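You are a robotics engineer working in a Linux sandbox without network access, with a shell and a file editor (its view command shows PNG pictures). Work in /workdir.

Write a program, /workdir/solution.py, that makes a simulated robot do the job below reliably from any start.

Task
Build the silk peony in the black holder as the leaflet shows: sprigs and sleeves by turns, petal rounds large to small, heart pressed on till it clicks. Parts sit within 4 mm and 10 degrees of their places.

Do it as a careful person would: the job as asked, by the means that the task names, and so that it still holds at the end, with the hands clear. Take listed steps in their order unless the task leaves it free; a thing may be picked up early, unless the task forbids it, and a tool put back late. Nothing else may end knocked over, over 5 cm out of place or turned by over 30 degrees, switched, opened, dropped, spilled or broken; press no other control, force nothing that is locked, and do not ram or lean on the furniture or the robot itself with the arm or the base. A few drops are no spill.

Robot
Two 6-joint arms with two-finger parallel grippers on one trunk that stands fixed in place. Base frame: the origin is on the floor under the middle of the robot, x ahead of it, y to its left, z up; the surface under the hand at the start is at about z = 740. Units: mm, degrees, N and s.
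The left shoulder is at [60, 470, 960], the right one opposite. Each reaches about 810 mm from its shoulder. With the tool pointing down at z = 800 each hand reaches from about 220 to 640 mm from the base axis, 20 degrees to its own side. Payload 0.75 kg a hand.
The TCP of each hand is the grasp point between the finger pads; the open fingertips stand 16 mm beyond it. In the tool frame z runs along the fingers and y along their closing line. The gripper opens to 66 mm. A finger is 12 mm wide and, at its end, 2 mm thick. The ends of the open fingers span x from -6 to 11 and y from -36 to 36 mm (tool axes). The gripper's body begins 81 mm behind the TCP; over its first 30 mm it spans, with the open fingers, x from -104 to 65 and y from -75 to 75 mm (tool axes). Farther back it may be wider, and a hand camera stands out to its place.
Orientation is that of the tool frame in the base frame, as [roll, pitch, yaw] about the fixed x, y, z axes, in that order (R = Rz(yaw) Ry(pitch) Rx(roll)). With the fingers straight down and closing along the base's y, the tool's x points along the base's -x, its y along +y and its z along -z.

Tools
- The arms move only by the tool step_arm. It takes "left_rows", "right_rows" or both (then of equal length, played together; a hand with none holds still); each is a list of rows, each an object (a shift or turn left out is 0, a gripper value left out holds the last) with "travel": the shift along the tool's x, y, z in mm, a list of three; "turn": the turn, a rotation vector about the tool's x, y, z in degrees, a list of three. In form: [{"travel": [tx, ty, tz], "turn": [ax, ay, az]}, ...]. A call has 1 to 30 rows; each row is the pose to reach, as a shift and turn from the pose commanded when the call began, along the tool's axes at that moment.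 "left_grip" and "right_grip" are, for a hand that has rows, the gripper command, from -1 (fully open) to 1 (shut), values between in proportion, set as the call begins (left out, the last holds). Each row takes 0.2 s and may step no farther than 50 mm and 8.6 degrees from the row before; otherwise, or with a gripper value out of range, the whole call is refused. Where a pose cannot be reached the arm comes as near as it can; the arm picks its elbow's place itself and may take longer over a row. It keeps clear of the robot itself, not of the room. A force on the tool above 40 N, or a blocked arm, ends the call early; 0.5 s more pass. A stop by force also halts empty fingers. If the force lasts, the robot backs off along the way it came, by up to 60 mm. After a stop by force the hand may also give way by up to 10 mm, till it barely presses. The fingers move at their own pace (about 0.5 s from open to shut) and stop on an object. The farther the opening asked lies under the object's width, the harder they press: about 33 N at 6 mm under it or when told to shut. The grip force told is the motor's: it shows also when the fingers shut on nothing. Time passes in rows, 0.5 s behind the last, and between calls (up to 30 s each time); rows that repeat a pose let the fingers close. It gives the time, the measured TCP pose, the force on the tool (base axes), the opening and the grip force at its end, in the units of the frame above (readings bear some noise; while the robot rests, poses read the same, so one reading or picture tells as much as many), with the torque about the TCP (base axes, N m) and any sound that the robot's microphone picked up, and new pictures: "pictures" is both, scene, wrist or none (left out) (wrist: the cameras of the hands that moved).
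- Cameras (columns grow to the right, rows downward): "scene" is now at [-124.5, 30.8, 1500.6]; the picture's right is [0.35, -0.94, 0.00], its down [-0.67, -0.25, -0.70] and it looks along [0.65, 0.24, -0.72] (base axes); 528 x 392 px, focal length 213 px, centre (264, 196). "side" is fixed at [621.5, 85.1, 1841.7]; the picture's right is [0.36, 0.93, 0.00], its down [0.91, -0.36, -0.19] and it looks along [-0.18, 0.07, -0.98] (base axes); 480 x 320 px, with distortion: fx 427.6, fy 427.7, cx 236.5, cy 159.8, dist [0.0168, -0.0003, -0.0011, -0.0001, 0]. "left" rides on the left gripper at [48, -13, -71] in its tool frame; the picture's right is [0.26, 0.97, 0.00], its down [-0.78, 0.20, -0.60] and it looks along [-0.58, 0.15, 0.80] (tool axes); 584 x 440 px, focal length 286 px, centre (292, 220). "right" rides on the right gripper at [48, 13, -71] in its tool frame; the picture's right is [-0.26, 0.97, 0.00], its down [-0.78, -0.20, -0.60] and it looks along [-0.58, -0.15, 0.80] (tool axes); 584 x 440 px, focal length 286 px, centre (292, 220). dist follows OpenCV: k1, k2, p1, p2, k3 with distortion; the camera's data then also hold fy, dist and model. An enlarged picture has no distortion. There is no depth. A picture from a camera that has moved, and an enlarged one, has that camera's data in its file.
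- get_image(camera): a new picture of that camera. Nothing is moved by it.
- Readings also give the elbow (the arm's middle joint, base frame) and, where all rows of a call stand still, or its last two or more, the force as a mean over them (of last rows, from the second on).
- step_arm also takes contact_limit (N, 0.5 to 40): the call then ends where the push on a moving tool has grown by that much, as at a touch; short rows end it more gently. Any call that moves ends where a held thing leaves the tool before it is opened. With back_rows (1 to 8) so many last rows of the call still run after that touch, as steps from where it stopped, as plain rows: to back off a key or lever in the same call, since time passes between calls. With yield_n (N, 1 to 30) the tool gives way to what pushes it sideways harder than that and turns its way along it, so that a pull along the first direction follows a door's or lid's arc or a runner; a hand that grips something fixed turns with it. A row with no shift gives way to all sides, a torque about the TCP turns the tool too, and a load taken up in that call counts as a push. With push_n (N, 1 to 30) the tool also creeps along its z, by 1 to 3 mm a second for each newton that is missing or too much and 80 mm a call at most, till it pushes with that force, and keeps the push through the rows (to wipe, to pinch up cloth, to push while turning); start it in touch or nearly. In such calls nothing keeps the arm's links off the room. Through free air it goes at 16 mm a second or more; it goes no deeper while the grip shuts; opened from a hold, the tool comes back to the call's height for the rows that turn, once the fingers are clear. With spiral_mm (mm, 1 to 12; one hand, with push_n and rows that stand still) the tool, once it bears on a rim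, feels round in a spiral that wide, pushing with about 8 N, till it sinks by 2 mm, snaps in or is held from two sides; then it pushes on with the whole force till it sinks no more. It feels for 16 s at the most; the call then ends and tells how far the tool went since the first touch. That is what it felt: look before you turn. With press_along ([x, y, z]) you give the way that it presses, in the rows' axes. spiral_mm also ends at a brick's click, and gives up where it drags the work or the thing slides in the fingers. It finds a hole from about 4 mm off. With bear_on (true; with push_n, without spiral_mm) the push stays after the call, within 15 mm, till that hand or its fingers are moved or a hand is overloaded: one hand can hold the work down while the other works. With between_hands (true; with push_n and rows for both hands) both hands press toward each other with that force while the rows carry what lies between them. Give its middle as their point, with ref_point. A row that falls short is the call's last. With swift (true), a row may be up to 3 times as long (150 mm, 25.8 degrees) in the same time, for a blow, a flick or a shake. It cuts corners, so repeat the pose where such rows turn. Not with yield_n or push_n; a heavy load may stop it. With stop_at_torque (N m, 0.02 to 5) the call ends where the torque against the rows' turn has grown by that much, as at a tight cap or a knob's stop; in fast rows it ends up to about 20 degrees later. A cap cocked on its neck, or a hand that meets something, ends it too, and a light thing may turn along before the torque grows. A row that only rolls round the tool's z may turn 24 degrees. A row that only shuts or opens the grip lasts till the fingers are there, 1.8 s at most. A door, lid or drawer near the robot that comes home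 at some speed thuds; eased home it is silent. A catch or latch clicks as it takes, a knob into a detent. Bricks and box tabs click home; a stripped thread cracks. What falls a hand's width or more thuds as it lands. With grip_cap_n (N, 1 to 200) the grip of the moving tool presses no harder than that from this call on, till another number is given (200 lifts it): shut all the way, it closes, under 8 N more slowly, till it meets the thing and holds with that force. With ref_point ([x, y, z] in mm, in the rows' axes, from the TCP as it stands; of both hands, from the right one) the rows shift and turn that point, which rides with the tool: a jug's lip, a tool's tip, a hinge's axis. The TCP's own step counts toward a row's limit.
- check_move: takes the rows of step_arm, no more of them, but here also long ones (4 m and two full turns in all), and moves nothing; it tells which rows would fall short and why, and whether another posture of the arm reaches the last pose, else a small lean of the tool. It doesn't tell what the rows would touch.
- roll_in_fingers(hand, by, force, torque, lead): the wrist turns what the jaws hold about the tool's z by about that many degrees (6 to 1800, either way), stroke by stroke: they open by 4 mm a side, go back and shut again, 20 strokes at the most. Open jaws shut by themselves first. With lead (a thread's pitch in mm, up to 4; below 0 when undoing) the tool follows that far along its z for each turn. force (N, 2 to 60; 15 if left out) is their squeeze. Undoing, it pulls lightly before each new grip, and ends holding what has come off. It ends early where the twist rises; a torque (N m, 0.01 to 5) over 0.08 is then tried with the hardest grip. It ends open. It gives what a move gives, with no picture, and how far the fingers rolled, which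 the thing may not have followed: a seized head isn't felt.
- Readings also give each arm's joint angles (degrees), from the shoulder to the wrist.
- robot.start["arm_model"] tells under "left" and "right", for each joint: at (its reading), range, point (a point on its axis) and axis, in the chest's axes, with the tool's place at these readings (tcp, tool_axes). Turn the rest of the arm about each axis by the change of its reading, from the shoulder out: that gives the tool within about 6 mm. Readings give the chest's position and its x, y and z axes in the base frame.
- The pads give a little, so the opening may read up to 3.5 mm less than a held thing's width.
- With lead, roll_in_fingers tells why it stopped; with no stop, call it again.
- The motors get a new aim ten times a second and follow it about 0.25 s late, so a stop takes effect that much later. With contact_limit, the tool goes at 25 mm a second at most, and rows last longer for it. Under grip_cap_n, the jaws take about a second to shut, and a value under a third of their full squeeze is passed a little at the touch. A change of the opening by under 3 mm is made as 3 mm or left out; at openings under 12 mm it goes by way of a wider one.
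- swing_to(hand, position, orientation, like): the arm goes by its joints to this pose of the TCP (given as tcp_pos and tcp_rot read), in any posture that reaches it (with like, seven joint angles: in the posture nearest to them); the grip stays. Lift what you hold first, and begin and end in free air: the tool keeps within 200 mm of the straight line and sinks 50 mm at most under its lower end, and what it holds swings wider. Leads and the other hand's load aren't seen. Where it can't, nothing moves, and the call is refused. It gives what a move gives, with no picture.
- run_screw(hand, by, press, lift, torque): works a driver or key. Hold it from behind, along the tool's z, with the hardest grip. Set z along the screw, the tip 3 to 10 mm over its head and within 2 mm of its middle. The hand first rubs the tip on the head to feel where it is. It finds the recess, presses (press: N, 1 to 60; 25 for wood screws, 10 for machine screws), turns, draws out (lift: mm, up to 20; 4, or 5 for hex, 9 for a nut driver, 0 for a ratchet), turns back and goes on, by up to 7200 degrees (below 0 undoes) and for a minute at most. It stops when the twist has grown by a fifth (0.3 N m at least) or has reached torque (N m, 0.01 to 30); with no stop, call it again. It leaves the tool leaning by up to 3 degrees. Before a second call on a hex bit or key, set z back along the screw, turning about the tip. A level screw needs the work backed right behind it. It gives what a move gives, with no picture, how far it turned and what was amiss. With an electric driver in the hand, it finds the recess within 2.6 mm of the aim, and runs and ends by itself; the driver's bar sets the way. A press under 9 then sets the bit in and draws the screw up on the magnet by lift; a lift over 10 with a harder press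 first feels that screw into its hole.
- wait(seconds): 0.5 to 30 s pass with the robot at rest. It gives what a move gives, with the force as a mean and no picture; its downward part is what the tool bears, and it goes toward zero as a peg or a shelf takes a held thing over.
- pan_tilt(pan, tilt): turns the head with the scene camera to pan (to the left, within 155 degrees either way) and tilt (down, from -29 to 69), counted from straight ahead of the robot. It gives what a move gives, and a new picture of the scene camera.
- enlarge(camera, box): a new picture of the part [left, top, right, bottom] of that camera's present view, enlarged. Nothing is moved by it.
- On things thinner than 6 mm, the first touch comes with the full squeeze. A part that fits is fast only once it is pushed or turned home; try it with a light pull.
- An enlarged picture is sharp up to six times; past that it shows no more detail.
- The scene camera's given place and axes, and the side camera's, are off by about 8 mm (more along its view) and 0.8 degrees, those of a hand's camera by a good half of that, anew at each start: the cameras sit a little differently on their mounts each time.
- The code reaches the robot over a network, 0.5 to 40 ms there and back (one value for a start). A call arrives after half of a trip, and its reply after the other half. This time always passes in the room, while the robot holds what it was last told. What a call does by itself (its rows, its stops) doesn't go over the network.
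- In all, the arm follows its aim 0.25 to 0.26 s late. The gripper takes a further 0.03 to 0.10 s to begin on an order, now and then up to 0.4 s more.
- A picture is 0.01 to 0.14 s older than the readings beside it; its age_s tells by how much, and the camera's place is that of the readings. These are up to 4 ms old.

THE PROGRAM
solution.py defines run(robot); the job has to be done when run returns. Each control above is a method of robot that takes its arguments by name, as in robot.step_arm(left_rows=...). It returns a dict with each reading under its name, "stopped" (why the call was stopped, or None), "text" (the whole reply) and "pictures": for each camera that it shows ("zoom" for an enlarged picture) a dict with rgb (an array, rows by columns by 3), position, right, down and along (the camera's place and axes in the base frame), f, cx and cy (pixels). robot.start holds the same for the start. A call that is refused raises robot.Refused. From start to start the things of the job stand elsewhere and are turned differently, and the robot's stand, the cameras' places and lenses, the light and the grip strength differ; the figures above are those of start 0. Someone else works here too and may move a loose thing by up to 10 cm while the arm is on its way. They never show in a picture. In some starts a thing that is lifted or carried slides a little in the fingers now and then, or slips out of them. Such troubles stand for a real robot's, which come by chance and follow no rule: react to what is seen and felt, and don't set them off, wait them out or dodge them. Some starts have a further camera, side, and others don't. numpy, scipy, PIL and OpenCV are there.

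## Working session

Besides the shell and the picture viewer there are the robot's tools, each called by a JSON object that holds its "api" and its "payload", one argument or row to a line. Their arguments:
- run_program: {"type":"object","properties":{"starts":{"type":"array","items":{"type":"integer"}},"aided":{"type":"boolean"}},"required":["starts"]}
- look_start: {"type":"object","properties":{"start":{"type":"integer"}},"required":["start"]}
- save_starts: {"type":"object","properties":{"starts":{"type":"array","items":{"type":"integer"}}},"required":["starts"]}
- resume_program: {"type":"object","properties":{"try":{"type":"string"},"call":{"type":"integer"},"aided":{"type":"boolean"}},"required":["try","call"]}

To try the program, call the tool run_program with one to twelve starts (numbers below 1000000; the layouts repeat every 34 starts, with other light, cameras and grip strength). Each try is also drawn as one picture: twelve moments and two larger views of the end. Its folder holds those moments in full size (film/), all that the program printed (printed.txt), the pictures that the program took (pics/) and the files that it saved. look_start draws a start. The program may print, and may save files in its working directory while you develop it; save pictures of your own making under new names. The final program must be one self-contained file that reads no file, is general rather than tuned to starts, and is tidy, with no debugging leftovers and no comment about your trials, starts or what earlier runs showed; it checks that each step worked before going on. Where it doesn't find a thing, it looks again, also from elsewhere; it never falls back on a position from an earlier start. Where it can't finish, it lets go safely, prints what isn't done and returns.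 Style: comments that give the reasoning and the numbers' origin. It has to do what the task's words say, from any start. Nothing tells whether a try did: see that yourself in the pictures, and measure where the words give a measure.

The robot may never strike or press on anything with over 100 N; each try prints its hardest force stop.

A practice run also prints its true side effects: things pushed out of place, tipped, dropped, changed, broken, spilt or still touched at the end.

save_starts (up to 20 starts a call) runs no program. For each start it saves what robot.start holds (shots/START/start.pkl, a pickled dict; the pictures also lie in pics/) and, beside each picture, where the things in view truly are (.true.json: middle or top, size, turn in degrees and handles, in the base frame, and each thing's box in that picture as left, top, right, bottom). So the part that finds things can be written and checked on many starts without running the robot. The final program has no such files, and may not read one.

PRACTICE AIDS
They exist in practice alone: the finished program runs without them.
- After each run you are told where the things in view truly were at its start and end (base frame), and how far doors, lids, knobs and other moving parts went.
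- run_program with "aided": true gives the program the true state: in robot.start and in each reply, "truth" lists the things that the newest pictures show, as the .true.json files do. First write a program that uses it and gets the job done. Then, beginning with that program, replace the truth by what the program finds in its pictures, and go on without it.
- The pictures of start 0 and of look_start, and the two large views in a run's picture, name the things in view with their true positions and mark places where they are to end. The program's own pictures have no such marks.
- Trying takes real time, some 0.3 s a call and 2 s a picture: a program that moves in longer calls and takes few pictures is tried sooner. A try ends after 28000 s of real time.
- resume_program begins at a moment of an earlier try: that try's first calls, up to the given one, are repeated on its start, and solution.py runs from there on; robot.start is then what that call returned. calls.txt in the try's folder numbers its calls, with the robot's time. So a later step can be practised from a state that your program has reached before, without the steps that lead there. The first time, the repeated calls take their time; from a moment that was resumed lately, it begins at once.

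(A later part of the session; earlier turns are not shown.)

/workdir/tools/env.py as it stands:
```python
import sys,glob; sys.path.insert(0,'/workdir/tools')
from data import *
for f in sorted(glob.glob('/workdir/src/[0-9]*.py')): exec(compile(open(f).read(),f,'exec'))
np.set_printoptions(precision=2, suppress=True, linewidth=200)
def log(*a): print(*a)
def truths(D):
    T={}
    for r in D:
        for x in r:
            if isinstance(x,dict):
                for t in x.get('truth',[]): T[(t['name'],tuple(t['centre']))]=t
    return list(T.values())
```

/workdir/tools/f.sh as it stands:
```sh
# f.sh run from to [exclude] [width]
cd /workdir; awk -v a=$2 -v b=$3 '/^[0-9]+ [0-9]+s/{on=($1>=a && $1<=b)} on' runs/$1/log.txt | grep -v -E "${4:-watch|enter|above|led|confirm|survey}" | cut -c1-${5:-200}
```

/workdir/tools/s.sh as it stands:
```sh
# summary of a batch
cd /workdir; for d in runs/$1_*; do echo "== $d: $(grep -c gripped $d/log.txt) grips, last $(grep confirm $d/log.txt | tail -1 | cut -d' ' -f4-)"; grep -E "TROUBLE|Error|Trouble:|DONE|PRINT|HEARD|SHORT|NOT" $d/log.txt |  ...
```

{"api": "run_program", "payload": {
  "starts": [170,183,185,187,154,155,157,158,159,160,162,163]
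}}

```text
start 170: the program ran to its end; ended at 1764 s after 1275 calls; force stops 0; side effects: none; picture: runs/056_start170/film.png
truly, at the start (base frame, mm): stem holder middle [483.0, 181.0, 760.0], turned -54.0 degrees; flower stem middle [296.0, 288.0, 757.0], turned -175.0 degrees; leaf sprig middle [379.0, -153.0, 746.0], turned -90.0 degrees; stem sleeve middle [358.0, 137.0, 751.0], turned -123.0 degrees; leaf sprig middle [462.0, -119.0, 746.0], turned 79.0 degrees; stem sleeve middle [288.0, -22.0, 759.0], turned 35.0 degrees; leaf sprig middle [588.0, -137.0, 746.0], turned -90.0 degrees; stem sleeve middle [303.0, -277.0, 751.0], turned 98.0 degrees; calyx middle [399.0, -27.0, 746.0], turned -97.0 degrees; petal round middle [682.0, 514.0, 747.0], turned -161.0 degrees; petal round middle [407.0, 345.0, 751.0], turned -70.0 degrees; petal round middle [369.0, 507.0, 754.0], turned 34.0 degrees; petal round middle [569.0, 335.0, 754.0], turned -10.0 degrees; petal round middle [563.0, 24.0, 753.0], turned 1.0 degrees; petal round middle [378.0, 41.0, 752.0], turned -158.0 degrees; petal round middle [595.0, 139.0, 750.0], turned 92.0 degrees
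truly, at the end (base frame, mm): stem holder middle [483.0, 181.0, 760.0], turned -54.0 degrees; flower stem middle [483.0, 181.0, 868.0], turned -77.0 degrees; leaf sprig middle [483.0, 181.0, 818.0], turned -76.0 degrees; stem sleeve middle [483.0, 181.0, 832.0], turned -110.0 degrees; leaf sprig middle [483.0, 181.0, 849.0], turned 175.0 degrees; stem sleeve middle [483.0, 181.0, 863.0], turned 74.0 degrees; leaf sprig middle [483.0, 181.0, 879.0], turned -159.0 degrees; stem sleeve middle [482.0, 181.0, 893.0], turned 108.0 degrees; calyx middle [483.0, 181.0, 910.0], turned -59.0 degrees; petal round middle [483.0, 181.0, 923.0], turned 165.0 degrees; petal round middle [483.0, 181.0, 935.0], turned -99.0 degrees; petal round middle [483.0, 181.0, 945.0], turned 25.0 degrees; petal round middle [483.0, 181.0, 953.0], turned -28.0 degrees; petal round middle [484.0, 181.0, 959.0], turned 94.0 degrees; petal round middle [483.0, 182.0, 965.0], turned -140.0 degrees; petal round middle [483.0, 182.0, 971.0], turned -170.0 degrees

start 183: the program ran to its end; ended at 1652 s after 1141 calls; force stops 0; side effects: none; picture: runs/056_start183/film.png
truly, at the start (base frame, mm): stem holder middle [521.0, 54.0, 760.0], turned -72.0 degrees; flower stem middle [301.0, 142.0, 757.0], turned -179.0 degrees; leaf sprig middle [395.0, -296.0, 746.0], turned -87.0 degrees; stem sleeve middle [407.0, -17.0, 751.0], turned 144.0 degrees; leaf sprig middle [462.0, -260.0, 746.0], turned -88.0 degrees; stem sleeve middle [372.0, -146.0, 751.0], turned -105.0 degrees; leaf sprig middle [618.0, -207.0, 746.0], turned -90.0 degrees; stem sleeve middle [292.0, -355.0, 751.0], turned -43.0 degrees; calyx middle [300.0, -15.0, 746.0], turned 94.0 degrees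; petal round middle [560.0, 412.0, 747.0], turned 165.0 degrees; petal round middle [431.0, 226.0, 751.0], turned -74.0 degrees; petal round middle [389.0, 410.0, 754.0], turned 98.0 degrees; petal round middle [578.0, 219.0, 754.0], turned 68.0 degrees; petal round middle [558.0, -64.0, 753.0], turned -2.0 degrees; petal round middle [387.0, -82.0, 752.0], turned 39.0 degrees; petal round middle [470.0, -83.0, 750.0], turned 65.0 degrees
truly, at the end (base frame, mm): stem holder middle [521.0, 54.0, 760.0], turned -72.0 degrees; flower stem middle [521.0, 53.0, 868.0], turned -105.0 degrees; leaf sprig middle [521.0, 53.0, 849.0], turned 160.0 degrees; leaf sprig middle [520.0, 53.0, 818.0], turned -68.0 degrees; stem sleeve middle [520.0, 53.0, 863.0], turned -107.0 degrees; leaf sprig middle [521.0, 53.0, 879.0], turned -123.0 degrees; stem sleeve middle [521.0, 53.0, 893.0], turned -31.0 degrees; calyx middle [521.0, 53.0, 910.0], turned 130.0 degrees; petal round middle [521.0, 53.0, 923.0], turned 161.0 degrees; petal round middle [520.0, 53.0, 935.0], turned 48.0 degrees; petal round middle [520.0, 53.0, 945.0], turned -153.0 degrees; petal round middle [521.0, 51.0, 954.0], turned 97.0 degrees; petal round middle [524.0, 19.0, 974.0], turned 76.0 degrees; petal round middle [509.0, 169.0, 752.0], turned 71.0 degrees; petal round middle [470.0, -83.0, 750.0], turned 65.0 degrees; stamen ring middle [424.0, 51.0, 748.0], turned -149.0 degrees

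start 185: the program ran to its end; ended at 1598 s after 1159 calls; force stops 0; side effects: none; picture: runs/056_start185/film.png
truly, at the start (base frame, mm): stem holder middle [537.0, 127.0, 760.0], turned 173.0 degrees; flower stem middle [297.0, 205.0, 757.0], turned -173.0 degrees; leaf sprig middle [388.0, -172.0, 746.0], turned -87.0 degrees; stem sleeve middle [297.0, -75.0, 759.0], turned 157.0 degrees; leaf sprig middle [460.0, -217.0, 746.0], turned -86.0 degrees; stem sleeve middle [309.0, -176.0, 759.0], turned -40.0 degrees; leaf sprig middle [577.0, -174.0, 746.0], turned 113.0 degrees; stem sleeve middle [342.0, -307.0, 751.0], turned 169.0 degrees; calyx middle [471.0, -101.0, 746.0], turned 29.0 degrees; petal round middle [610.0, 448.0, 747.0], turned -33.0 degrees; petal round middle [443.0, 299.0, 751.0], turned -85.0 degrees; petal round middle [417.0, 467.0, 754.0], turned -107.0 degrees; petal round middle [580.0, 288.0, 754.0], turned 91.0 degrees; petal round middle [569.0, -15.0, 753.0], turned 67.0 degrees; petal round middle [388.0, -26.0, 752.0], turned 58.0 degrees; petal round middle [379.0, 56.0, 750.0], turned -37.0 degrees
truly, at the end (base frame, mm): stem holder middle [537.0, 127.0, 760.0], turned 173.0 degrees; flower stem middle [537.0, 127.0, 868.0], turned -73.0 degrees; leaf sprig middle [538.0, 127.0, 818.0], turned -85.0 degrees; stem sleeve middle [538.0, 127.0, 832.0], turned -175.0 degrees; leaf sprig middle [537.0, 127.0, 879.0], turned 7.0 degrees; stem sleeve middle [537.0, 127.0, 863.0], turned -13.0 degrees; leaf sprig middle [537.0, 127.0, 849.0], turned -38.0 degrees; stem sleeve middle [537.0, 128.0, 893.0], turned -106.0 degrees; calyx middle [537.0, 127.0, 910.0], turned -8.0 degrees;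 petal round middle [537.0, 127.0, 923.0], turned -59.0 degrees; petal round middle [537.0, 128.0, 935.0], turned -81.0 degrees; petal round middle [537.0, 127.0, 945.0], turned -103.0 degrees; petal round middle [538.0, 127.0, 953.0], turned 77.0 degrees; petal round middle [537.0, 127.0, 959.0], turned 46.0 degrees; petal round middle [538.0, 127.0, 965.0], turned 91.0 degrees; petal round middle [537.0, 127.0, 971.0], turned -20.0 degrees

start 187: the program ran to its end; ended at 1630 s after 1155 calls; force stops 0; side effects: none; picture: runs/056_start187/film.png
truly, at the start (base frame, mm): stem holder middle [520.0, 48.0, 760.0], turned 74.0 degrees; flower stem middle [301.0, 132.0, 757.0], turned 177.0 degrees; leaf sprig middle [405.0, -225.0, 746.0], turned -98.0 degrees; stem sleeve middle [355.0, -143.0, 751.0], turned -109.0 degrees; leaf sprig middle [468.0, -222.0, 746.0], turned -86.0 degrees; stem sleeve middle [262.0, -101.0, 751.0], turned -121.0 degrees; leaf sprig middle [543.0, -205.0, 746.0], turned -95.0 degrees; stem sleeve middle [358.0, -334.0, 751.0], turned 151.0 degrees; calyx middle [443.0, -343.0, 746.0], turned 141.0 degrees; petal round middle [709.0, 346.0, 747.0], turned -178.0 degrees; petal round middle [424.0, 232.0, 751.0], turned -82.0 degrees; petal round middle [354.0, 390.0, 754.0], turned -135.0 degrees; petal round middle [595.0, 214.0, 754.0], turned -5.0 degrees; petal round middle [571.0, -84.0, 753.0], turned 2.0 degrees; petal round middle [389.0, -26.0, 752.0], turned 15.0 degrees; petal round middle [465.0, -98.0, 750.0], turned 96.0 degrees
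truly, at the end (base frame, mm): stem holder middle [520.0, 48.0, 760.0], turned 74.0 degrees; flower stem middle [520.0, 48.0, 868.0], turned -82.0 degrees; leaf sprig middle [520.0, 48.0, 818.0], turned -40.0 degrees; stem sleeve middle [520.0, 48.0, 863.0], turned -87.0 degrees; leaf sprig middle [520.0, 48.0, 849.0], turned -161.0 degrees; stem sleeve middle [520.0, 48.0, 832.0], turned -64.0 degrees; leaf sprig middle [520.0, 48.0, 879.0], turned -102.0 degrees; stem sleeve middle [520.0, 48.0, 893.0], turned -112.0 degrees; calyx middle [520.0, 48.0, 910.0], turned -153.0 degrees; petal round middle [520.0, 49.0, 923.0], turned 157.0 degrees; petal round middle [519.0, 48.0, 935.0], turned -74.0 degrees; petal round middle [520.0, 49.0, 945.0], turned -113.0 degrees; petal round middle [520.0, 48.0, 953.0], turned -19.0 degrees; petal round middle [519.0, 49.0, 959.0], turned 36.0 degrees; petal round middle [519.0, 48.0, 965.0], turned 16.0 degrees; petal round middle [520.0, 48.0, 971.0], turned 157.0 degrees

start 154: the program ran to its end; ended at 1812 s after 1302 calls; force stops 0; side effects: none; picture: runs/056_start154/film.png
truly, at the start (base frame, mm): stem holder middle [408.0, 72.0, 760.0], turned 80.0 degrees; flower stem middle [307.0, 204.0, 757.0], turned 180.0 degrees; leaf sprig middle [390.0, -256.0, 746.0], turned -102.0 degrees; stem sleeve middle [320.0, 3.0, 751.0], turned -168.0 degrees; leaf sprig middle [459.0, -245.0, 746.0], turned -90.0 degrees; stem sleeve middle [355.0, -153.0, 751.0], turned 152.0 degrees; leaf sprig middle [538.0, -237.0, 746.0], turned -94.0 degrees; stem sleeve middle [409.0, -377.0, 751.0], turned 100.0 degrees; calyx middle [527.0, -354.0, 746.0], turned 55.0 degrees; petal round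 middle [629.0, 406.0, 747.0], turned -20.0 degrees; petal round middle [421.0, 240.0, 751.0], turned -69.0 degrees; petal round middle [387.0, 409.0, 754.0], turned -6.0 degrees; petal round middle [601.0, 182.0, 754.0], turned 62.0 degrees; petal round middle [534.0, 33.0, 753.0], turned 145.0 degrees; petal round middle [402.0, -92.0, 752.0], turned 31.0 degrees; petal round middle [489.0, -77.0, 750.0], turned -108.0 degrees
truly, at the end (base frame, mm): stem holder middle [408.0, 72.0, 760.0], turned 80.0 degrees; flower stem middle [408.0, 72.0, 868.0], turned -86.0 degrees; leaf sprig middle [408.0, 71.0, 818.0], turned 155.0 degrees; stem sleeve middle [408.0, 72.0, 832.0], turned -152.0 degrees; leaf sprig middle [408.0, 72.0, 849.0], turned -127.0 degrees; stem sleeve middle [408.0, 72.0, 863.0], turned 149.0 degrees; leaf sprig middle [408.0, 72.0, 879.0], turned -61.0 degrees; calyx middle [408.0, 71.0, 910.0], turned 5.0 degrees; petal round middle [408.0, 72.0, 923.0], turned -66.0 degrees; petal round middle [408.0, 71.0, 935.0], turned -85.0 degrees; petal round middle [408.0, 71.0, 945.0], turned -16.0 degrees; petal round middle [408.0, 71.0, 953.0], turned 40.0 degrees; petal round middle [408.0, 71.0, 959.0], turned -58.0 degrees; petal round middle [408.0, 71.0, 965.0], turned 34.0 degrees; petal round middle [408.0, 71.0, 971.0], turned -120.0 degrees; stamen ring middle [408.0, 71.0, 976.0], turned -116.0 degrees

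start 155: the program ran to its end; ended at 1518 s after 1144 calls; force stops 0; side effects: none; picture: runs/056_start155/film.png
truly, at the start (base frame, mm): stem holder middle [411.0, 140.0, 760.0], turned 101.0 degrees; flower stem middle [308.0, 264.0, 757.0], turned 179.0 degrees; leaf sprig middle [409.0, -158.0, 746.0], turned -90.0 degrees; leaf sprig middle [464.0, -156.0, 746.0], turned -96.0 degrees; stem sleeve middle [314.0, -50.0, 759.0], turned -90.0 degrees; leaf sprig middle [527.0, -124.0, 746.0], turned -85.0 degrees; stem sleeve middle [356.0, -204.0, 751.0], turned 167.0 degrees; calyx middle [592.0, 95.0, 746.0], turned -76.0 degrees; petal round middle [650.0, 431.0, 747.0], turned -99.0 degrees; petal round middle [443.0, 335.0, 751.0], turned -39.0 degrees; petal round middle [351.0, 506.0, 754.0], turned -8.0 degrees; petal round middle [582.0, 282.0, 754.0], turned 3.0 degrees; petal round middle [589.0, 8.0, 753.0], turned -3.0 degrees; petal round middle [393.0, 0.0, 752.0], turned 127.0 degrees; petal round middle [494.0, 37.0, 750.0], turned 67.0 degrees; stamen ring middle [313.0, 108.0, 748.0], turned 175.0 degrees
truly, at the end (base frame, mm): stem holder middle [411.0, 140.0, 760.0], turned 101.0 degrees; flower stem middle [411.0, 140.0, 868.0], turned -99.0 degrees; leaf sprig middle [412.0, 140.0, 818.0], turned -91.0 degrees; stem sleeve middle [411.0, 140.0, 832.0], turned 18.0 degrees; leaf sprig middle [411.0, 140.0, 849.0], turned -14.0 degrees; stem sleeve middle [411.0, 140.0, 863.0], turned -66.0 degrees; leaf sprig middle [411.0, 140.0, 879.0], turned -158.0 degrees; stem sleeve middle [412.0, 140.0, 893.0], turned 178.0 degrees; calyx middle [412.0, 139.0, 910.0], turned -60.0 degrees; petal round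 middle [411.0, 139.0, 923.0], turned -141.0 degrees; petal round middle [411.0, 140.0, 935.0], turned -66.0 degrees; petal round middle [412.0, 140.0, 945.0], turned -18.0 degrees; petal round middle [411.0, 140.0, 953.0], turned -19.0 degrees; petal round middle [412.0, 140.0, 959.0], turned -155.0 degrees; petal round middle [411.0, 139.0, 965.0], turned 64.0 degrees; petal round middle [412.0, 139.0, 971.0], turned 64.0 degrees

start 157: the program ran to its end; ended at 1652 s after 1201 calls; force stops 0; side effects: none; picture: runs/056_start157/film.png
truly, at the start (base frame, mm): stem holder middle [490.0, 196.0, 760.0], turned -102.0 degrees; flower stem middle [342.0, 254.0, 757.0], turned 176.0 degrees; leaf sprig middle [432.0, -104.0, 746.0], turned -86.0 degrees; stem sleeve middle [398.0, 112.0, 751.0], turned -144.0 degrees; leaf sprig middle [495.0, -130.0, 746.0], turned -91.0 degrees; stem sleeve middle [402.0, -53.0, 745.0], turned -105.0 degrees; leaf sprig middle [598.0, -111.0, 746.0], turned 124.0 degrees; stem sleeve middle [441.0, -275.0, 751.0], turned -160.0 degrees; calyx middle [548.0, -301.0, 746.0], turned -45.0 degrees; petal round middle [620.0, 468.0, 747.0], turned -94.0 degrees; petal round middle [463.0, 345.0, 751.0], turned -65.0 degrees; petal round middle [412.0, 492.0, 754.0], turned 174.0 degrees; petal round middle [607.0, 332.0, 754.0], turned 148.0 degrees; petal round middle [624.0, 9.0, 753.0], turned -2.0 degrees; petal round middle [436.0, 24.0, 752.0], turned -91.0 degrees; petal round middle [529.0, 64.0, 750.0], turned 150.0 degrees
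truly, at the end (base frame, mm): stem holder middle [490.0, 196.0, 760.0], turned -102.0 degrees; flower stem middle [490.0, 197.0, 868.0], turned -71.0 degrees; leaf sprig middle [490.0, 196.0, 818.0], turned -72.0 degrees; stem sleeve middle [491.0, 197.0, 832.0], turned -130.0 degrees; leaf sprig middle [490.0, 196.0, 849.0], turned 3.0 degrees; stem sleeve middle [490.0, 197.0, 863.0], turned 94.0 degrees; leaf sprig middle [491.0, 197.0, 879.0], turned -128.0 degrees; stem sleeve middle [490.0, 197.0, 893.0], turned -125.0 degrees; calyx middle [491.0, 196.0, 910.0], turned -2.0 degrees; petal round middle [491.0, 197.0, 923.0], turned -126.0 degrees; petal round middle [491.0, 197.0, 935.0], turned -80.0 degrees; petal round middle [490.0, 197.0, 945.0], turned 168.0 degrees; petal round middle [491.0, 197.0, 953.0], turned 145.0 degrees; petal round middle [491.0, 197.0, 959.0], turned 3.0 degrees; petal round middle [490.0, 197.0, 965.0], turned -73.0 degrees; petal round middle [490.0, 197.0, 971.0], turned 154.0 degrees

start 158: the program ran to its end; ended at 1700 s after 1238 calls; force stops 0; side effects: none; picture: runs/056_start158/film.png
truly, at the start (base frame, mm): stem holder middle [501.0, 142.0, 760.0], turned -81.0 degrees; flower stem middle [358.0, 202.0, 757.0], turned 180.0 degrees; leaf sprig middle [450.0, -138.0, 746.0], turned -89.0 degrees; stem sleeve middle [411.0, -58.0, 751.0], turned 152.0 degrees; leaf sprig middle [514.0, -154.0, 746.0], turned -85.0 degrees; stem sleeve middle [404.0, -107.0, 751.0], turned 179.0 degrees; leaf sprig middle [605.0, -195.0, 746.0], turned 55.0 degrees; stem sleeve middle [405.0, -248.0, 751.0], turned -49.0 degrees; calyx middle [453.0, -321.0, 746.0], turned 95.0 degrees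; petal round middle [751.0, 465.0, 747.0], turned 52.0 degrees; petal round middle [497.0, 308.0, 751.0], turned -73.0 degrees; petal round middle [385.0, 462.0, 754.0], turned 131.0 degrees; petal round middle [663.0, 191.0, 754.0], turned 11.0 degrees; petal round middle [631.0, 9.0, 753.0], turned 117.0 degrees; petal round middle [444.0, 26.0, 752.0], turned -35.0 degrees; petal round middle [533.0, -1.0, 750.0], turned 142.0 degrees
truly, at the end (base frame, mm): stem holder middle [501.0, 143.0, 760.0], turned -81.0 degrees; flower stem middle [502.0, 143.0, 868.0], turned -75.0 degrees; leaf sprig middle [502.0, 143.0, 818.0], turned 142.0 degrees; stem sleeve middle [502.0, 143.0, 832.0], turned 164.0 degrees; leaf sprig middle [502.0, 143.0, 849.0], turned -177.0 degrees; stem sleeve middle [501.0, 143.0, 863.0], turned -154.0 degrees; leaf sprig middle [502.0, 143.0, 879.0], turned 70.0 degrees; stem sleeve middle [501.0, 143.0, 893.0], turned -15.0 degrees; calyx middle [501.0, 143.0, 910.0], turned 142.0 degrees; petal round middle [501.0, 143.0, 923.0], turned 3.0 degrees; petal round middle [501.0, 142.0, 935.0], turned -94.0 degrees; petal round middle [501.0, 142.0, 945.0], turned 125.0 degrees; petal round middle [501.0, 142.0, 953.0], turned 38.0 degrees; petal round middle [501.0, 143.0, 959.0], turned -133.0 degrees; petal round middle [501.0, 143.0, 965.0], turned -80.0 degrees; petal round middle [501.0, 143.0, 971.0], turned 131.0 degrees

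start 159: the program ran to its end; ended at 1590 s after 1169 calls; force stops 0; side effects: none; picture: runs/056_start159/film.png
truly, at the start (base frame, mm): stem holder middle [505.0, 105.0, 760.0], turned -100.0 degrees; flower stem middle [326.0, 201.0, 757.0], turned -179.0 degrees; leaf sprig middle [376.0, -182.0, 746.0], turned -96.0 degrees; stem sleeve middle [418.0, 81.0, 751.0], turned -54.0 degrees; leaf sprig middle [473.0, -124.0, 746.0], turned -90.0 degrees; stem sleeve middle [326.0, 61.0, 751.0], turned 1.0 degrees; leaf sprig middle [600.0, -145.0, 746.0], turned -64.0 degrees; stem sleeve middle [337.0, -328.0, 751.0], turned -154.0 degrees; calyx middle [405.0, -103.0, 746.0], turned 19.0 degrees; petal round middle [612.0, 434.0, 747.0], turned -128.0 degrees; petal round middle [440.0, 260.0, 751.0], turned -89.0 degrees; petal round middle [427.0, 413.0, 754.0], turned 146.0 degrees; petal round middle [609.0, 231.0, 754.0], turned -95.0 degrees; petal round middle [591.0, -20.0, 753.0], turned -173.0 degrees; petal round middle [390.0, 23.0, 752.0], turned 172.0 degrees; petal round middle [498.0, -3.0, 750.0], turned 79.0 degrees
truly, at the end (base frame, mm): stem holder middle [505.0, 105.0, 760.0], turned -100.0 degrees; flower stem middle [505.0, 105.0, 868.0], turned -79.0 degrees; leaf sprig middle [506.0, 104.0, 849.0], turned 167.0 degrees; stem sleeve middle [506.0, 105.0, 863.0], turned -92.0 degrees; leaf sprig middle [505.0, 104.0, 818.0], turned -58.0 degrees; stem sleeve middle [505.0, 104.0, 832.0], turned 23.0 degrees; leaf sprig middle [506.0, 105.0, 879.0], turned -131.0 degrees; stem sleeve middle [505.0, 104.0, 893.0], turned -75.0 degrees; calyx middle [506.0, 104.0, 910.0], turned 39.0 degrees;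 petal round middle [505.0, 105.0, 923.0], turned -162.0 degrees; petal round middle [505.0, 105.0, 935.0], turned -84.0 degrees; petal round middle [505.0, 104.0, 945.0], turned 145.0 degrees; petal round middle [506.0, 105.0, 953.0], turned -98.0 degrees; petal round middle [505.0, 105.0, 959.0], turned -134.0 degrees; petal round middle [505.0, 105.0, 965.0], turned 157.0 degrees; petal round middle [506.0, 104.0, 971.0], turned 77.0 degrees

start 160: the program ran to its end; ended at 1533 s after 1140 calls; force stops 0; side effects: none; picture: runs/056_start160/film.png
truly, at the start (base frame, mm): stem holder middle [520.0, 218.0, 760.0], turned -84.0 degrees; flower stem middle [339.0, 311.0, 757.0], turned 174.0 degrees; leaf sprig middle [443.0, -95.0, 746.0], turned -90.0 degrees; stem sleeve middle [352.0, 58.0, 759.0], turned -175.0 degrees; leaf sprig middle [516.0, -70.0, 746.0], turned -92.0 degrees; leaf sprig middle [633.0, -80.0, 746.0], turned -99.0 degrees; stem sleeve middle [390.0, -220.0, 751.0], turned -106.0 degrees; calyx middle [427.0, 26.0, 746.0], turned -109.0 degrees; petal round middle [559.0, 554.0, 747.0], turned -90.0 degrees; petal round middle [474.0, 367.0, 751.0], turned -64.0 degrees; petal round middle [418.0, 591.0, 754.0], turned -146.0 degrees; petal round middle [648.0, 313.0, 754.0], turned 75.0 degrees; petal round middle [650.0, 113.0, 753.0], turned 62.0 degrees; petal round middle [438.0, 105.0, 752.0], turned 116.0 degrees; petal round middle [544.0, 119.0, 750.0], turned 88.0 degrees; stamen ring middle [439.0, -208.0, 748.0], turned -120.0 degrees
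truly, at the end (base frame, mm): stem holder middle [520.0, 218.0, 760.0], turned -84.0 degrees; flower stem middle [520.0, 218.0, 868.0], turned -67.0 degrees; leaf sprig middle [521.0, 217.0, 818.0], turned -61.0 degrees; stem sleeve middle [521.0, 218.0, 863.0], turned -146.0 degrees; leaf sprig middle [521.0, 217.0, 849.0], turned 5.0 degrees; leaf sprig middle [521.0, 218.0, 879.0], turned -110.0 degrees; calyx middle [520.0, 218.0, 910.0], turned -92.0 degrees; petal round middle [520.0, 218.0, 923.0], turned -127.0 degrees; petal round middle [520.0, 218.0, 935.0], turned -78.0 degrees; petal round middle [520.0, 217.0, 945.0], turned -180.0 degrees; petal round middle [520.0, 218.0, 953.0], turned 126.0 degrees; petal round middle [520.0, 219.0, 959.0], turned 61.0 degrees; petal round middle [520.0, 218.0, 965.0], turned 86.0 degrees; petal round middle [520.0, 218.0, 971.0], turned 52.0 degrees; stamen ring middle [520.0, 218.0, 976.0], turned -84.0 degrees; flower heart middle [520.0, 218.0, 987.0], turned 118.0 degrees

start 162: the program ran to its end; ended at 1644 s after 1167 calls; force stops 0; side effects: none; picture: runs/056_start162/film.png
truly, at the start (base frame, mm): stem holder middle [482.0, 143.0, 760.0], turned 142.0 degrees; flower stem middle [343.0, 214.0, 757.0], turned -176.0 degrees; leaf sprig middle [453.0, -197.0, 746.0], turned -90.0 degrees; stem sleeve middle [416.0, 37.0, 751.0], turned 164.0 degrees; leaf sprig middle [517.0, -196.0, 746.0], turned -84.0 degrees; stem sleeve middle [381.0, -126.0, 745.0], turned 98.0 degrees; leaf sprig middle [611.0, -236.0, 746.0], turned -87.0 degrees; stem sleeve middle [458.0, -306.0, 751.0], turned 13.0 degrees; calyx middle [515.0, -328.0, 746.0], turned -9.0 degrees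; petal round middle [703.0, 444.0, 747.0], turned -2.0 degrees; petal round middle [455.0, 328.0, 751.0], turned -3.0 degrees; petal round middle [492.0, 463.0, 754.0], turned -74.0 degrees; petal round middle [602.0, 305.0, 754.0], turned -173.0 degrees; petal round middle [612.0, -51.0, 753.0], turned -173.0 degrees; petal round middle [440.0, -44.0, 752.0], turned -98.0 degrees; petal round middle [518.0, -27.0, 750.0], turned 62.0 degrees
truly, at the end (base frame, mm): stem holder middle [482.0, 143.0, 760.0], turned 142.0 degrees; flower stem middle [483.0, 142.0, 868.0], turned -75.0 degrees; leaf sprig middle [483.0, 143.0, 818.0], turned -40.0 degrees; stem sleeve middle [482.0, 143.0, 832.0], turned 174.0 degrees; leaf sprig middle [483.0, 142.0, 849.0], turned -158.0 degrees; stem sleeve middle [483.0, 142.0, 863.0], turned -90.0 degrees; leaf sprig middle [483.0, 142.0, 879.0], turned -107.0 degrees; stem sleeve middle [483.0, 142.0, 893.0], turned 44.0 degrees; calyx middle [482.0, 142.0, 910.0], turned 33.0 degrees; petal round middle [482.0, 142.0, 923.0], turned -38.0 degrees; petal round middle [482.0, 142.0, 935.0], turned -20.0 degrees; petal round middle [483.0, 142.0, 945.0], turned -110.0 degrees; petal round middle [483.0, 142.0, 953.0], turned 165.0 degrees; petal round middle [482.0, 142.0, 959.0], turned 163.0 degrees; petal round middle [483.0, 142.0, 965.0], turned -80.0 degrees; petal round middle [482.0, 142.0, 971.0], turned 66.0 degrees

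start 163: the program ran to its end; ended at 1829 s after 1353 calls; force stops 0; side effects: none; picture: runs/056_start163/film.png
truly, at the start (base frame, mm): stem holder middle [415.0, 90.0, 760.0], turned -119.0 degrees; flower stem middle [289.0, 149.0, 757.0], turned 173.0 degrees; leaf sprig middle [385.0, -286.0, 746.0], turned -97.0 degrees; stem sleeve middle [415.0, -29.0, 751.0], turned 8.0 degrees; leaf sprig middle [447.0, -248.0, 746.0], turned -88.0 degrees; stem sleeve middle [271.0, -176.0, 751.0], turned -146.0 degrees; leaf sprig middle [504.0, -279.0, 746.0], turned -93.0 degrees; stem sleeve middle [320.0, -363.0, 751.0], turned 113.0 degrees; calyx middle [555.0, -177.0, 746.0], turned 63.0 degrees; petal round middle [664.0, 416.0, 747.0], turned -18.0 degrees; petal round middle [421.0, 241.0, 751.0], turned -88.0 degrees; petal round middle [508.0, 399.0, 754.0], turned -179.0 degrees; petal round middle [543.0, 174.0, 754.0], turned -3.0 degrees; petal round middle [555.0, 0.0, 753.0], turned 9.0 degrees; petal round middle [392.0, -116.0, 752.0], turned 67.0 degrees; petal round middle [521.0, -88.0, 750.0], turned 1.0 degrees
truly, at the end (base frame, mm): stem holder middle [415.0, 90.0, 760.0], turned -119.0 degrees; flower stem middle [415.0, 90.0, 868.0], turned -84.0 degrees; leaf sprig middle [416.0, 90.0, 849.0], turned -176.0 degrees; stem sleeve middle [415.0, 90.0, 863.0], turned -98.0 degrees; leaf sprig middle [415.0, 90.0, 818.0], turned -48.0 degrees; stem sleeve middle [415.0, 90.0, 832.0], turned -116.0 degrees; leaf sprig middle [415.0, 90.0, 879.0], turned -121.0 degrees; stem sleeve middle [414.0, 90.0, 893.0], turned 66.0 degrees; calyx middle [415.0, 89.0, 910.0], turned 44.0 degrees; petal round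 middle [415.0, 89.0, 923.0], turned -62.0 degrees; petal round middle [415.0, 90.0, 935.0], turned -112.0 degrees; petal round middle [415.0, 89.0, 945.0], turned 152.0 degrees; petal round middle [415.0, 89.0, 953.0], turned 36.0 degrees; petal round middle [415.0, 90.0, 959.0], turned 12.0 degrees; petal round middle [415.0, 89.0, 965.0], turned 80.0 degrees; petal round middle [415.0, 90.0, 971.0], turned -55.0 degrees
```

```bash
cd /workdir; sh tools/s.sh 056 10 170
```

```text
== runs/056_start154: 30 grips, last ('heart', 0) 21.0
319 478s HEARD ['heard: thud']
1280 1788s HEARD ['heard: snap']
1289 1795s HEARD ['heard: pop']
1302 1812s PRINT The peony is built, and its heart has clicked home.
== runs/056_start155: 24 grips, last ('heart', 0) 19.5
1131 1503s HEARD ['heard: snap']
1144 1518s PRINT The peony is built, and its heart has clicked home.
== runs/056_start157: 25 grips, last ('heart', 0) 20.0
74 125s TROUBLE the stamen is not where it was
1181 1632s HEARD ['heard: snap']
1201 1652s PRINT The peony is built, and its heart has clicked home.
== runs/056_start158: 25 grips, last ('heart', 0) 19.0
268 384s HEARD ['heard: thud']
804 1121s TROUBLE the 112 mm petal round did not go in
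1216 1677s HEARD ['heard: snap']
1238 1700s PRINT The peony is built, and its heart has clicked home.
== runs/056_start159: 23 grips, last ('heart', 0) 19.0
219 325s HEARD ['heard: thud']
1144 1566s HEARD ['heard: snap']
1169 1590s PRINT The peony is built, and its heart has clicked home.
== runs/056_start160: 22 grips, last ('heart', 0) 19.0
242 350s HEARD ['heard: thud']
1123 1515s HEARD ['heard: snap']
1140 1533s PRINT The peony is built, and its heart has clicked home.
== runs/056_start162: 26 grips, last ('heart', 0) 19.5
1150 1626s HEARD ['heard: snap']
1167 1644s PRINT The peony is built, and its heart has clicked home.
== runs/056_start163: 29 grips, last ('heart', 0) 19.0
298 459s HEARD ['heard: thud']
1332 1808s HEARD ['heard: snap']
1353 1828s PRINT The peony is built, and its heart has clicked home.
== runs/056_start170: 26 grips, last ('heart', 0) 18.5
74 123s TROUBLE the 42 mm petal round is not where it was
292 423s HEARD ['heard: thud']
919 1288s TROUBLE the underside of the 70 mm petal round is not in sight
943 1328s TROUBLE the underside of the 70 mm petal round is not in sight
1258 1746s HEARD ['heard: snap']
1275 1764s PRINT The peony is built, and its heart has clicked home.
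== runs/056_start183: 23 grips, last ('sprig', 0) 14.5
883 1249s TROUBLE the 70 mm petal round was not gripped
942 1322s HEARD ['heard: thud']
942 1322s SHORT 23 []
942 1322s TROUBLE the left arm stopped short: stopped in row 23 (left hand): the held thing left the tool; the commanded pose is now the measured one
948 1330s TROUBLE the sleeve is not in its place
993 1412s TROUBLE the sleeve is not in sight
1038 1492s TROUBLE the sleeve is not in sight
1083 1571s TROUBLE the sleeve is not in sight
1128 1649s TROUBLE the sleeve is not in sight
1141 1652s PRINT Not finished: the sleeve is not in sight. Still to go on: sleeve, sprig, sleeve, calyx, 122 mm petal round, 112 mm petal round, 98 mm petal round, 84 mm 
== runs/056_start185: 23 grips, last ('heart', 0) 19.0
389 576s TROUBLE the sprig cannot be reached
1037 1460s TROUBLE the two views of the stamen disagree
1137 1576s HEARD ['heard: snap']
1159 1598s PRINT The peony is built, and its heart has clicked home.
== runs/056_start187: 25 grips, last ('heart', 0) 19.0
1131 1607s HEARD ['heard: snap']
1155 1630s PRINT The peony is built, and its heart has clicked home.
```

```bash
cd /workdir; grep -c thud runs/05[156]_*/log.txt | tr '\n' ' '; echo; sh tools/f.sh 056_start154 1255 1302 "travel|watching" 170; sh tools/f.sh 056_start154 305 322 "travel|watching" 170; sh tools/f.sh 056_start183 850 950 "travel|watching|enter" 220
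```

```text
runs/051_start103/log.txt:1 runs/051_start105/log.txt:0 runs/051_start106/log.txt:1 runs/051_start110/log.txt:0 runs/051_start111/log.txt:0 runs/051_start116/log.txt:0 runs/051_start122/log.txt:1 runs/051_start127/log.txt:1 runs/051_start130/log.txt:0 runs/051_start133/log.txt:2 runs/055_start136/log.txt:1 runs/055_start138/log.txt:0 runs/055_start141/log.txt:0 runs/055_start142/log.txt:1 runs/055_start143/log.txt:0 runs/055_start146/log.txt:1 runs/055_start147/log.txt:1 runs/055_start148/log.txt:0 runs/055_start149/log.txt:1 runs/055_start151/log.txt:1 runs/055_start152/log.txt:1 runs/055_start153/log.txt:0 runs/056_start154/log.txt:1 runs/056_start155/log.txt:0 runs/056_start157/log.txt:0 runs/056_start158/log.txt:1 runs/056_start159/log.txt:1 runs/056_start160/log.txt:1 runs/056_start162/log.txt:0 runs/056_start163/log.txt:1 runs/056_start170/log.txt:1 runs/056_start183/log.txt:2 runs/056_start185/log.txt:0 runs/056_start187/log.txt:0 
1256 1770s above 3 [-0.1  -0.01 -2.11]
1257 1771s enter [-0.21 -0.11 -0.91] [0.9, -3.3, 5.5]
1258 1772s enter [-0.24  0.23  1.88] [0.6, -1.2, 5.8]
1259 1772s enter [ 0.47 -0.5   4.49] [2.1, -1.3, 5.7]
1259 1772s led -1.0175904866896701 [ 0.51 -0.12  4.49]
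1260 1773s press [-0.34 -0.86  6.33] [0.1, 0.8, 4.7] -11 [-0.08 -0.09  0.17]
1261 1774s press [-0.05 -0.37  6.53] [-5.1, 5.5, 4.7] -13 [-0.02 -0.16 -0.17]
1262 1775s press [-0.78  0.91  6.6 ] [-3.2, 3.0, 6.9] -15 [-0.22 -0.23 -0.22]
1263 1775s press [-1.29  1.4   6.68] [-0.9, 2.1, 9.1] -18 [-0.49 -0.22  0.28]
1264 1776s press [-1.23  1.46  6.78] [1.1, -2.0, 12.9] -20 [-0.38 -0.35  0.08]
1265 1777s press [-0.34  1.64  6.89] [-0.7, 0.9, 12.1] -23 [-0.32 -0.41  0.13]
1266 1778s press [-0.28  1.46  7.  ] [0.1, -1.0, 14.7] -25 [-0.07 -0.55 -0.22]
1267 1778s press [0.28 1.1  7.01] [0.1, -0.9, 15.9] -27 [-0.21 -0.1  -0.37]
1268 1779s press [-0.06  1.08  6.89] [5.8, -5.3, 19.8] -30 [-0.41 -0.16 -0.12]
1269 1780s press [-0.87  0.12  7.21] [7.2, -8.1, 23.3] -32 [-0.28 -0.16  0.13]
1270 1781s press [-0.98 -0.38  7.21] [0.7, -3.1, 21.4] -35 [-0.28 -0.16  0.13]
1271 1781s press [-0.92 -0.82  7.11] [1.6, -0.2, 21.6] -37 [-0.17 -0.29  0.13]
1272 1782s press [-0.51 -0.67  7.13] [-1.4, 2.0, 22.9] -40 [-0.04 -0.29  0.17]
1273 1783s press [-0.18 -0.45  7.32] [-2.4, 3.6, 22.2] -42 [-0.09 -0.22  0.13]
1274 1784s press [1.42 0.95 7.2 ] [-7.2, 7.5, 21.1] -45 [-0.32  0.03 -0.46]
1275 1785s press [0.59 0.12 7.11] [-5.2, 7.3, 22.6] -47 [-0.26 -0.03 -0.22]
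1276 1785s press [-0.26  0.12  7.  ] [-6.6, 6.2, 24.6] -50 [-0.28 -0.16  0.03]
1277 1786s press [-1.54 -0.75  7.12] [-7.0, 9.2, 25.1] -52 [-0.11 -0.34  0.57]
1278 1787s press [-0.34  0.55  7.1 ] [-9.5, 10.7, 24.1] -55 [-0.34 -0.09  0.18]
1279 1788s press [-0.61  1.08  7.08] [-2.5, 3.5, 29.5] -57 [-0.43 -0.29  0.03]
1280 1788s HEARD ['heard: snap']
1280 1788s press [-0.73  1.32  7.99] [-3.7, 3.4, 31.6] -59 [-0.24 -0.36 -0.37]
1289 1795s HEARD ['heard: pop']
1297 1800s eased [ 0.62 -0.59 -0.  ] 0.010056039850560416
1298 1802s opened 22 21.7
1302 1812s confirm ('heart', 0) 21.0
1302 1812s PRINT The peony is built, and its heart has clicked home.
308 466s above 7 [-0.3  -0.3   1.72]
309 466s enter [-0.73  0.32  2.51] [-2.4, 3.8, 1.6]
310 467s enter [-1.07  1.21  2.97] [2.1, -0.7, 5.5]
311 468s enter [-0.27  0.49  6.59] [2.6, -1.8, 3.9]
318 477s led 85 [-0.33  0.16 83.48]
319 478s HEARD ['heard: thud']
319 478s opened 21 21.0
322 485s confirm ('sprig', 0) 15.0
851 1218s down [-0.95 -2.24 -1.24] [ 1.02 -0.72 -0.2 ] [1.7 3.5 5.1 4.  4.7 4.7 6.3 6.6 5.6 7.1]
852 1218s gripped 70 mm petal round 0.0 -111.14551915688571 -25 [ 0.44  0.   -0.9 ] [-0.97 -0.   19.33]
852 1218s TROUBLE the 70 mm petal round was not gripped
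859 1228s confirm ('round', 84) 12.5
867 1228s survey [('42 mm petal round', [474.0, -83.0, 748.0]), ('56 mm petal round', [513.0, 168.0, 748.0]), ('70 mm petal round', [553.0, -78.0, 748.0]), ('stamen', [426.0, 51.0, 747.0]), ('heart', [413.0, -181.0, 756.
867 1228s relocate 70 mm petal round right [552.55 -77.94 747.5 ] [370.   -3.  747.5] 53.519069313392436
872 1239s inspect 70 mm petal round [555.23 -78.48 746.72] [ 2.67 -0.54 -0.78] 0.22114300307228707
882 1248s down [-2.39 -1.63 -0.65] [ 0.82 -1.17 -0.09] [4.3 4.6 4.1 5.  7.  6.  8.  6.6 5.  8.2]
883 1249s gripped 70 mm petal round 0.0 38.519069313392436 30 [-0.52 -0.   -0.85] [ 9.64 -0.   17.67]
883 1249s TROUBLE the 70 mm petal round was not gripped
890 1258s confirm ('round', 84) 12.5
898 1258s survey [('42 mm petal round', [475.0, -83.0, 748.0]), ('70 mm petal round', [540.0, -87.0, 748.0]), ('56 mm petal round', [513.0, 168.0, 748.0]), ('stamen', [426.0, 50.0, 747.0]), ('heart', [413.0, -181.0, 756.
898 1258s relocate 70 mm petal round right [539.56 -86.93 747.5 ] [370.   -3.  747.5] 53.617438142656184
903 1269s inspect 70 mm petal round [541.84 -87.37 747.24] [ 2.28 -0.44 -0.26] 0.018563242666427452
912 1278s down [-0.36 -0.26 -0.78] [ 0.6  -0.56  0.24] [2.7 3.9 4.3 4.5 3.  3.6 4.5 6.4 6.6]
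913 1279s gripped 70 mm petal round 11.7 38.617438142656184 24 [-0.42 -0.   -0.91] [ 6.86  0.   19.05]
921 1290s down [-0.14  0.15 -0.45] [ 0.34 -0.    0.32] [4.8 4.6 3.5 5.  5.2 5.7]
922 1290s opened 21 21.6
929 1304s inspect 70 mm petal round [366.24  -9.35 748.14] [-3.76 -6.35  0.64] 0.07478108106327105
939 1314s down [-1.12  1.18 -1.58] [-2.1  -0.75 -0.48] [4.9 5.5 3.7 4.6 4.1 4.  4.1 7.  6.2 6.6]
940 1315s gripped 70 mm petal round 11.9 -41.75952230085842 30 [-0.53 -0.   -0.85] [ 7.85 -0.   19.07]
942 1322s HEARD ['heard: thud']
942 1322s SHORT 23 []
942 1322s TROUBLE the left arm stopped short: stopped in row 23 (left hand): the held thing left the tool; the commanded pose is now the measured one
948 1330s confirm ('round', 84) 1.5
948 1330s confirm ('round', 98) 1.0
948 1330s confirm ('round', 112) 0.0
948 1330s confirm ('round', 122) 0.0
948 1330s confirm ('calyx', 0) 0.0
948 1330s confirm ('sleeve', 0) 0.0
948 1330s confirm ('sprig', 0) 0.0
948 1330s confirm ('sleeve', 0) 0.0
948 1330s confirm ('sprig', 0) 14.5
948 1330s TROUBLE the sleeve is not in its place
```

View /workdir/runs/056_start183/film.png

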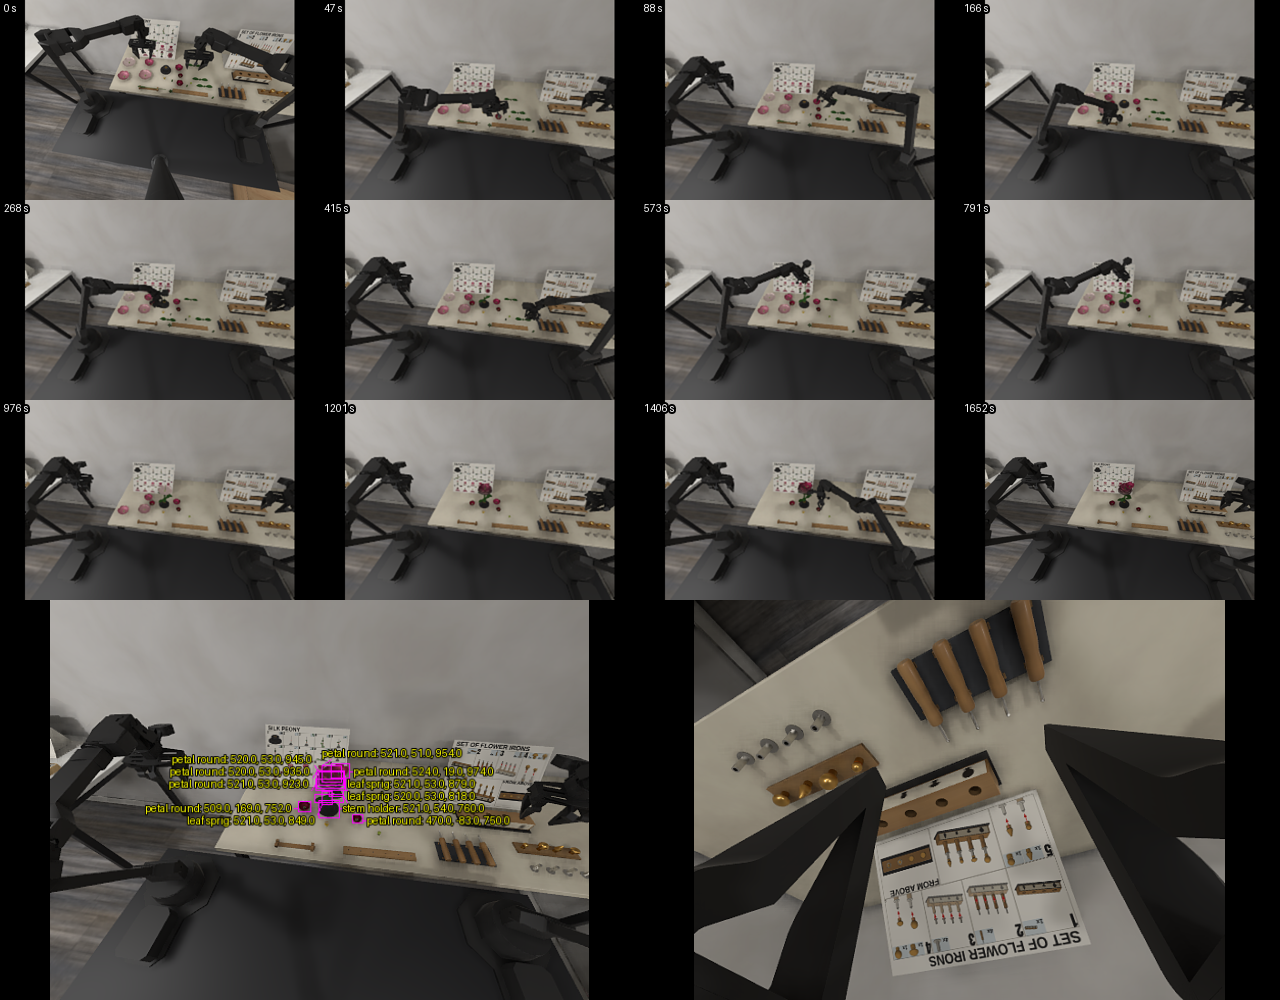

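```bash
cd /workdir; grep -H "pop" runs/*/log.txt runs/*/calls.txt 2>/dev/null | cut -c1-200 | head -20; cat tools/steps.py; python3 tools/steps.py 056_start154 left 1276 1299; ls runs/056_start154 runs/056_start154/film; cat runs/056_start154/printed.txt | tail
```

```text
runs/056_start154/log.txt:1289 1795s HEARD ['heard: pop']
exec(open('/workdir/tools/env.py').read())
run,side,a,b=sys.argv[1],sys.argv[2],int(sys.argv[3]),int(sys.argv[4])
last=None
for r in load(run):
    if r[0]=='step_arm' and a-1<=r[1]<=b:
        R=r[3]; p=np.array(R[side+'_tcp_pos']); ax=Rotation.from_euler('xyz',R[side+'_tcp_rot'],degrees=True).as_matrix(); q=inverse(side,p,ax); pad=p+ax@PAD
        if last is not None: print(r[1],'pad',pad,'d',pad-last[0],'dq',q-last[1],'F',np.array(R[side+'_wrist_force']),'w',R[side+'_gripper_width'],R['stopped'] or '')
        else: print('q',q)
        last=pad,q
q [48.58 14.62 87.12 -0.32 49.06 -0.06]
1276 pad [411.71  73.69 984.45] d [0.85 0.01 0.11] dq [ 0.01  0.05 -0.05 -0.27 -0.09  0.36] F [-6.6  6.2 24.6] w 14.7 
1277 pad [412.99  74.56 984.35] d [ 1.28  0.87 -0.1 ] dq [ 0.04  0.05 -0.04 -0.68  0.01  0.83] F [-7.   9.2 25.1] w 14.7 
1278 pad [411.8   73.28 984.35] d [-1.19 -1.28 -0.  ] dq [-0.02  0.03 -0.04  0.67  0.01 -0.63] F [-9.5 10.7 24.1] w 14.7 
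1279 pad [412.05  72.75 984.36] d [ 0.24 -0.53  0.02] dq [ 0.03 -0.01  0.08 -0.02 -0.27 -0.14] F [-2.5  3.5 29.5] w 14.7 
1280 pad [412.14  72.48 983.46] d [ 0.1  -0.27 -0.91] dq [-0.    0.14 -0.06  0.06  0.02 -0.48] F [-3.7  3.4 31.6] w 14.7 
1282 pad [410.31  74.48 983.49] d [-1.83  2.    0.03] dq [ 0.08 -0.01 -0.3  -0.25  1.21  0.31] F [-9.6 11.4 25.8] w 14.7 
1283 pad [410.25  74.56 983.48] d [-0.06  0.08 -0.01] dq [-0.08  0.04 -0.09  0.26  0.15  0.03] F [-9.8  9.8 24.7] w 14.7 
1284 pad [410.66  74.67 983.48] d [0.41 0.11 0.  ] dq [-0.    0.04 -0.05 -0.12  0.02  0.25] F [-9.8 10.9 22.6] w 14.7 
1285 pad [411.18  75.05 983.59] d [0.52 0.38 0.11] dq [-0.09 -0.05  0.09  0.05 -0.14 -0.11] F [-5.3  7.6 23.9] w 14.7 
1286 pad [412.05  74.35 983.6 ] d [ 0.87 -0.7   0.01] dq [ 0.07  0.1  -0.08 -0.31 -0.22  0.27] F [-3.4  4.4 22.8] w 14.7 
1287 pad [411.91  73.77 983.61] d [-0.14 -0.58  0.01] dq [-0.13  0.    0.03  0.6  -0.14 -0.85] F [-3.2  4.4 21.6] w 14.7 
1288 pad [411.6   74.57 983.59] d [-0.31  0.8  -0.02] dq [ 0.1   0.02 -0.13 -0.45  0.41  0.73] F [-3.2  3.3 20.6] w 14.7 
1289 pad [411.97  72.69 984.22] d [ 0.37 -1.88  0.63] dq [ 0.13  0.06 -0.08 -0.09 -0.38  0.17] F [ 0.5  0.1 23.1] w 14.7 
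1290 pad [411.98  72.4  984.32] d [ 0.01 -0.29  0.1 ] dq [ 0.03  0.04 -0.07 -0.02  0.03 -0.14] F [ 0.9 -0.3 19.3] w 14.7 
1291 pad [411.02  73.55 984.3 ] d [-0.96  1.15 -0.02] dq [-0.03 -0.12  0.07  0.08  0.34 -0.17] F [ 4.2 -5.1 19.9] w 14.7 
1292 pad [410.41  74.43 984.48] d [-0.61  0.87  0.19] dq [-0.19 -0.09  0.03  0.58  0.26 -0.46] F [ 2.7 -3.3 17.1] w 14.7 
1293 pad [411.06  74.84 984.39] d [ 0.65  0.41 -0.09] dq [-0.02 -0.03  0.1  -0.18 -0.17  0.01] F [ 6.6 -7.6 18.4] w 14.7 
1294 pad [411.49  75.16 984.39] d [0.43 0.32 0.  ] dq [ 0.04  0.01 -0.01 -0.34  0.01  0.7 ] F [ 2.3 -1.4 13.6] w 14.7 
1295 pad [411.33  74.76 984.4 ] d [-0.16 -0.4   0.01] dq [ 0.08 -0.02  0.06 -0.13 -0.14 -0.11] F [ 4.2 -4.8 13.1] w 14.7 
1296 pad [410.91  74.34 984.5 ] d [-0.42 -0.42  0.1 ] dq [ 0.03  0.   -0.02  0.11  0.02 -0.05] F [ 4.1 -3.7 10.8] w 14.7 
1298 pad [411.13  74.79 984.69] d [0.22 0.45 0.19] dq [ 0.02  0.01 -0.09 -0.21  0.18  0.06] F [-1.9  2.4 -2. ] w 21.7 
1299 pad [ 407.62   77.55 1015.51] d [-3.5   2.75 30.82] dq [ 0.1   0.03 -6.89  0.07  9.66  0.1 ] F [-5.1  5.8 -5.9] w 21.7 
runs/056_start154:
calls.txt
data.pkl
film
film.png
log.txt
pics
printed.txt
solution.py

runs/056_start154/film:
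00_0s.png
01_45s.png
02_99s.png
03_179s.png
04_298s.png
05_458s.png
06_634s.png
07_825s.png
08_1017s.png
09_1251s.png
10_1540s.png
11_1812s.png
```

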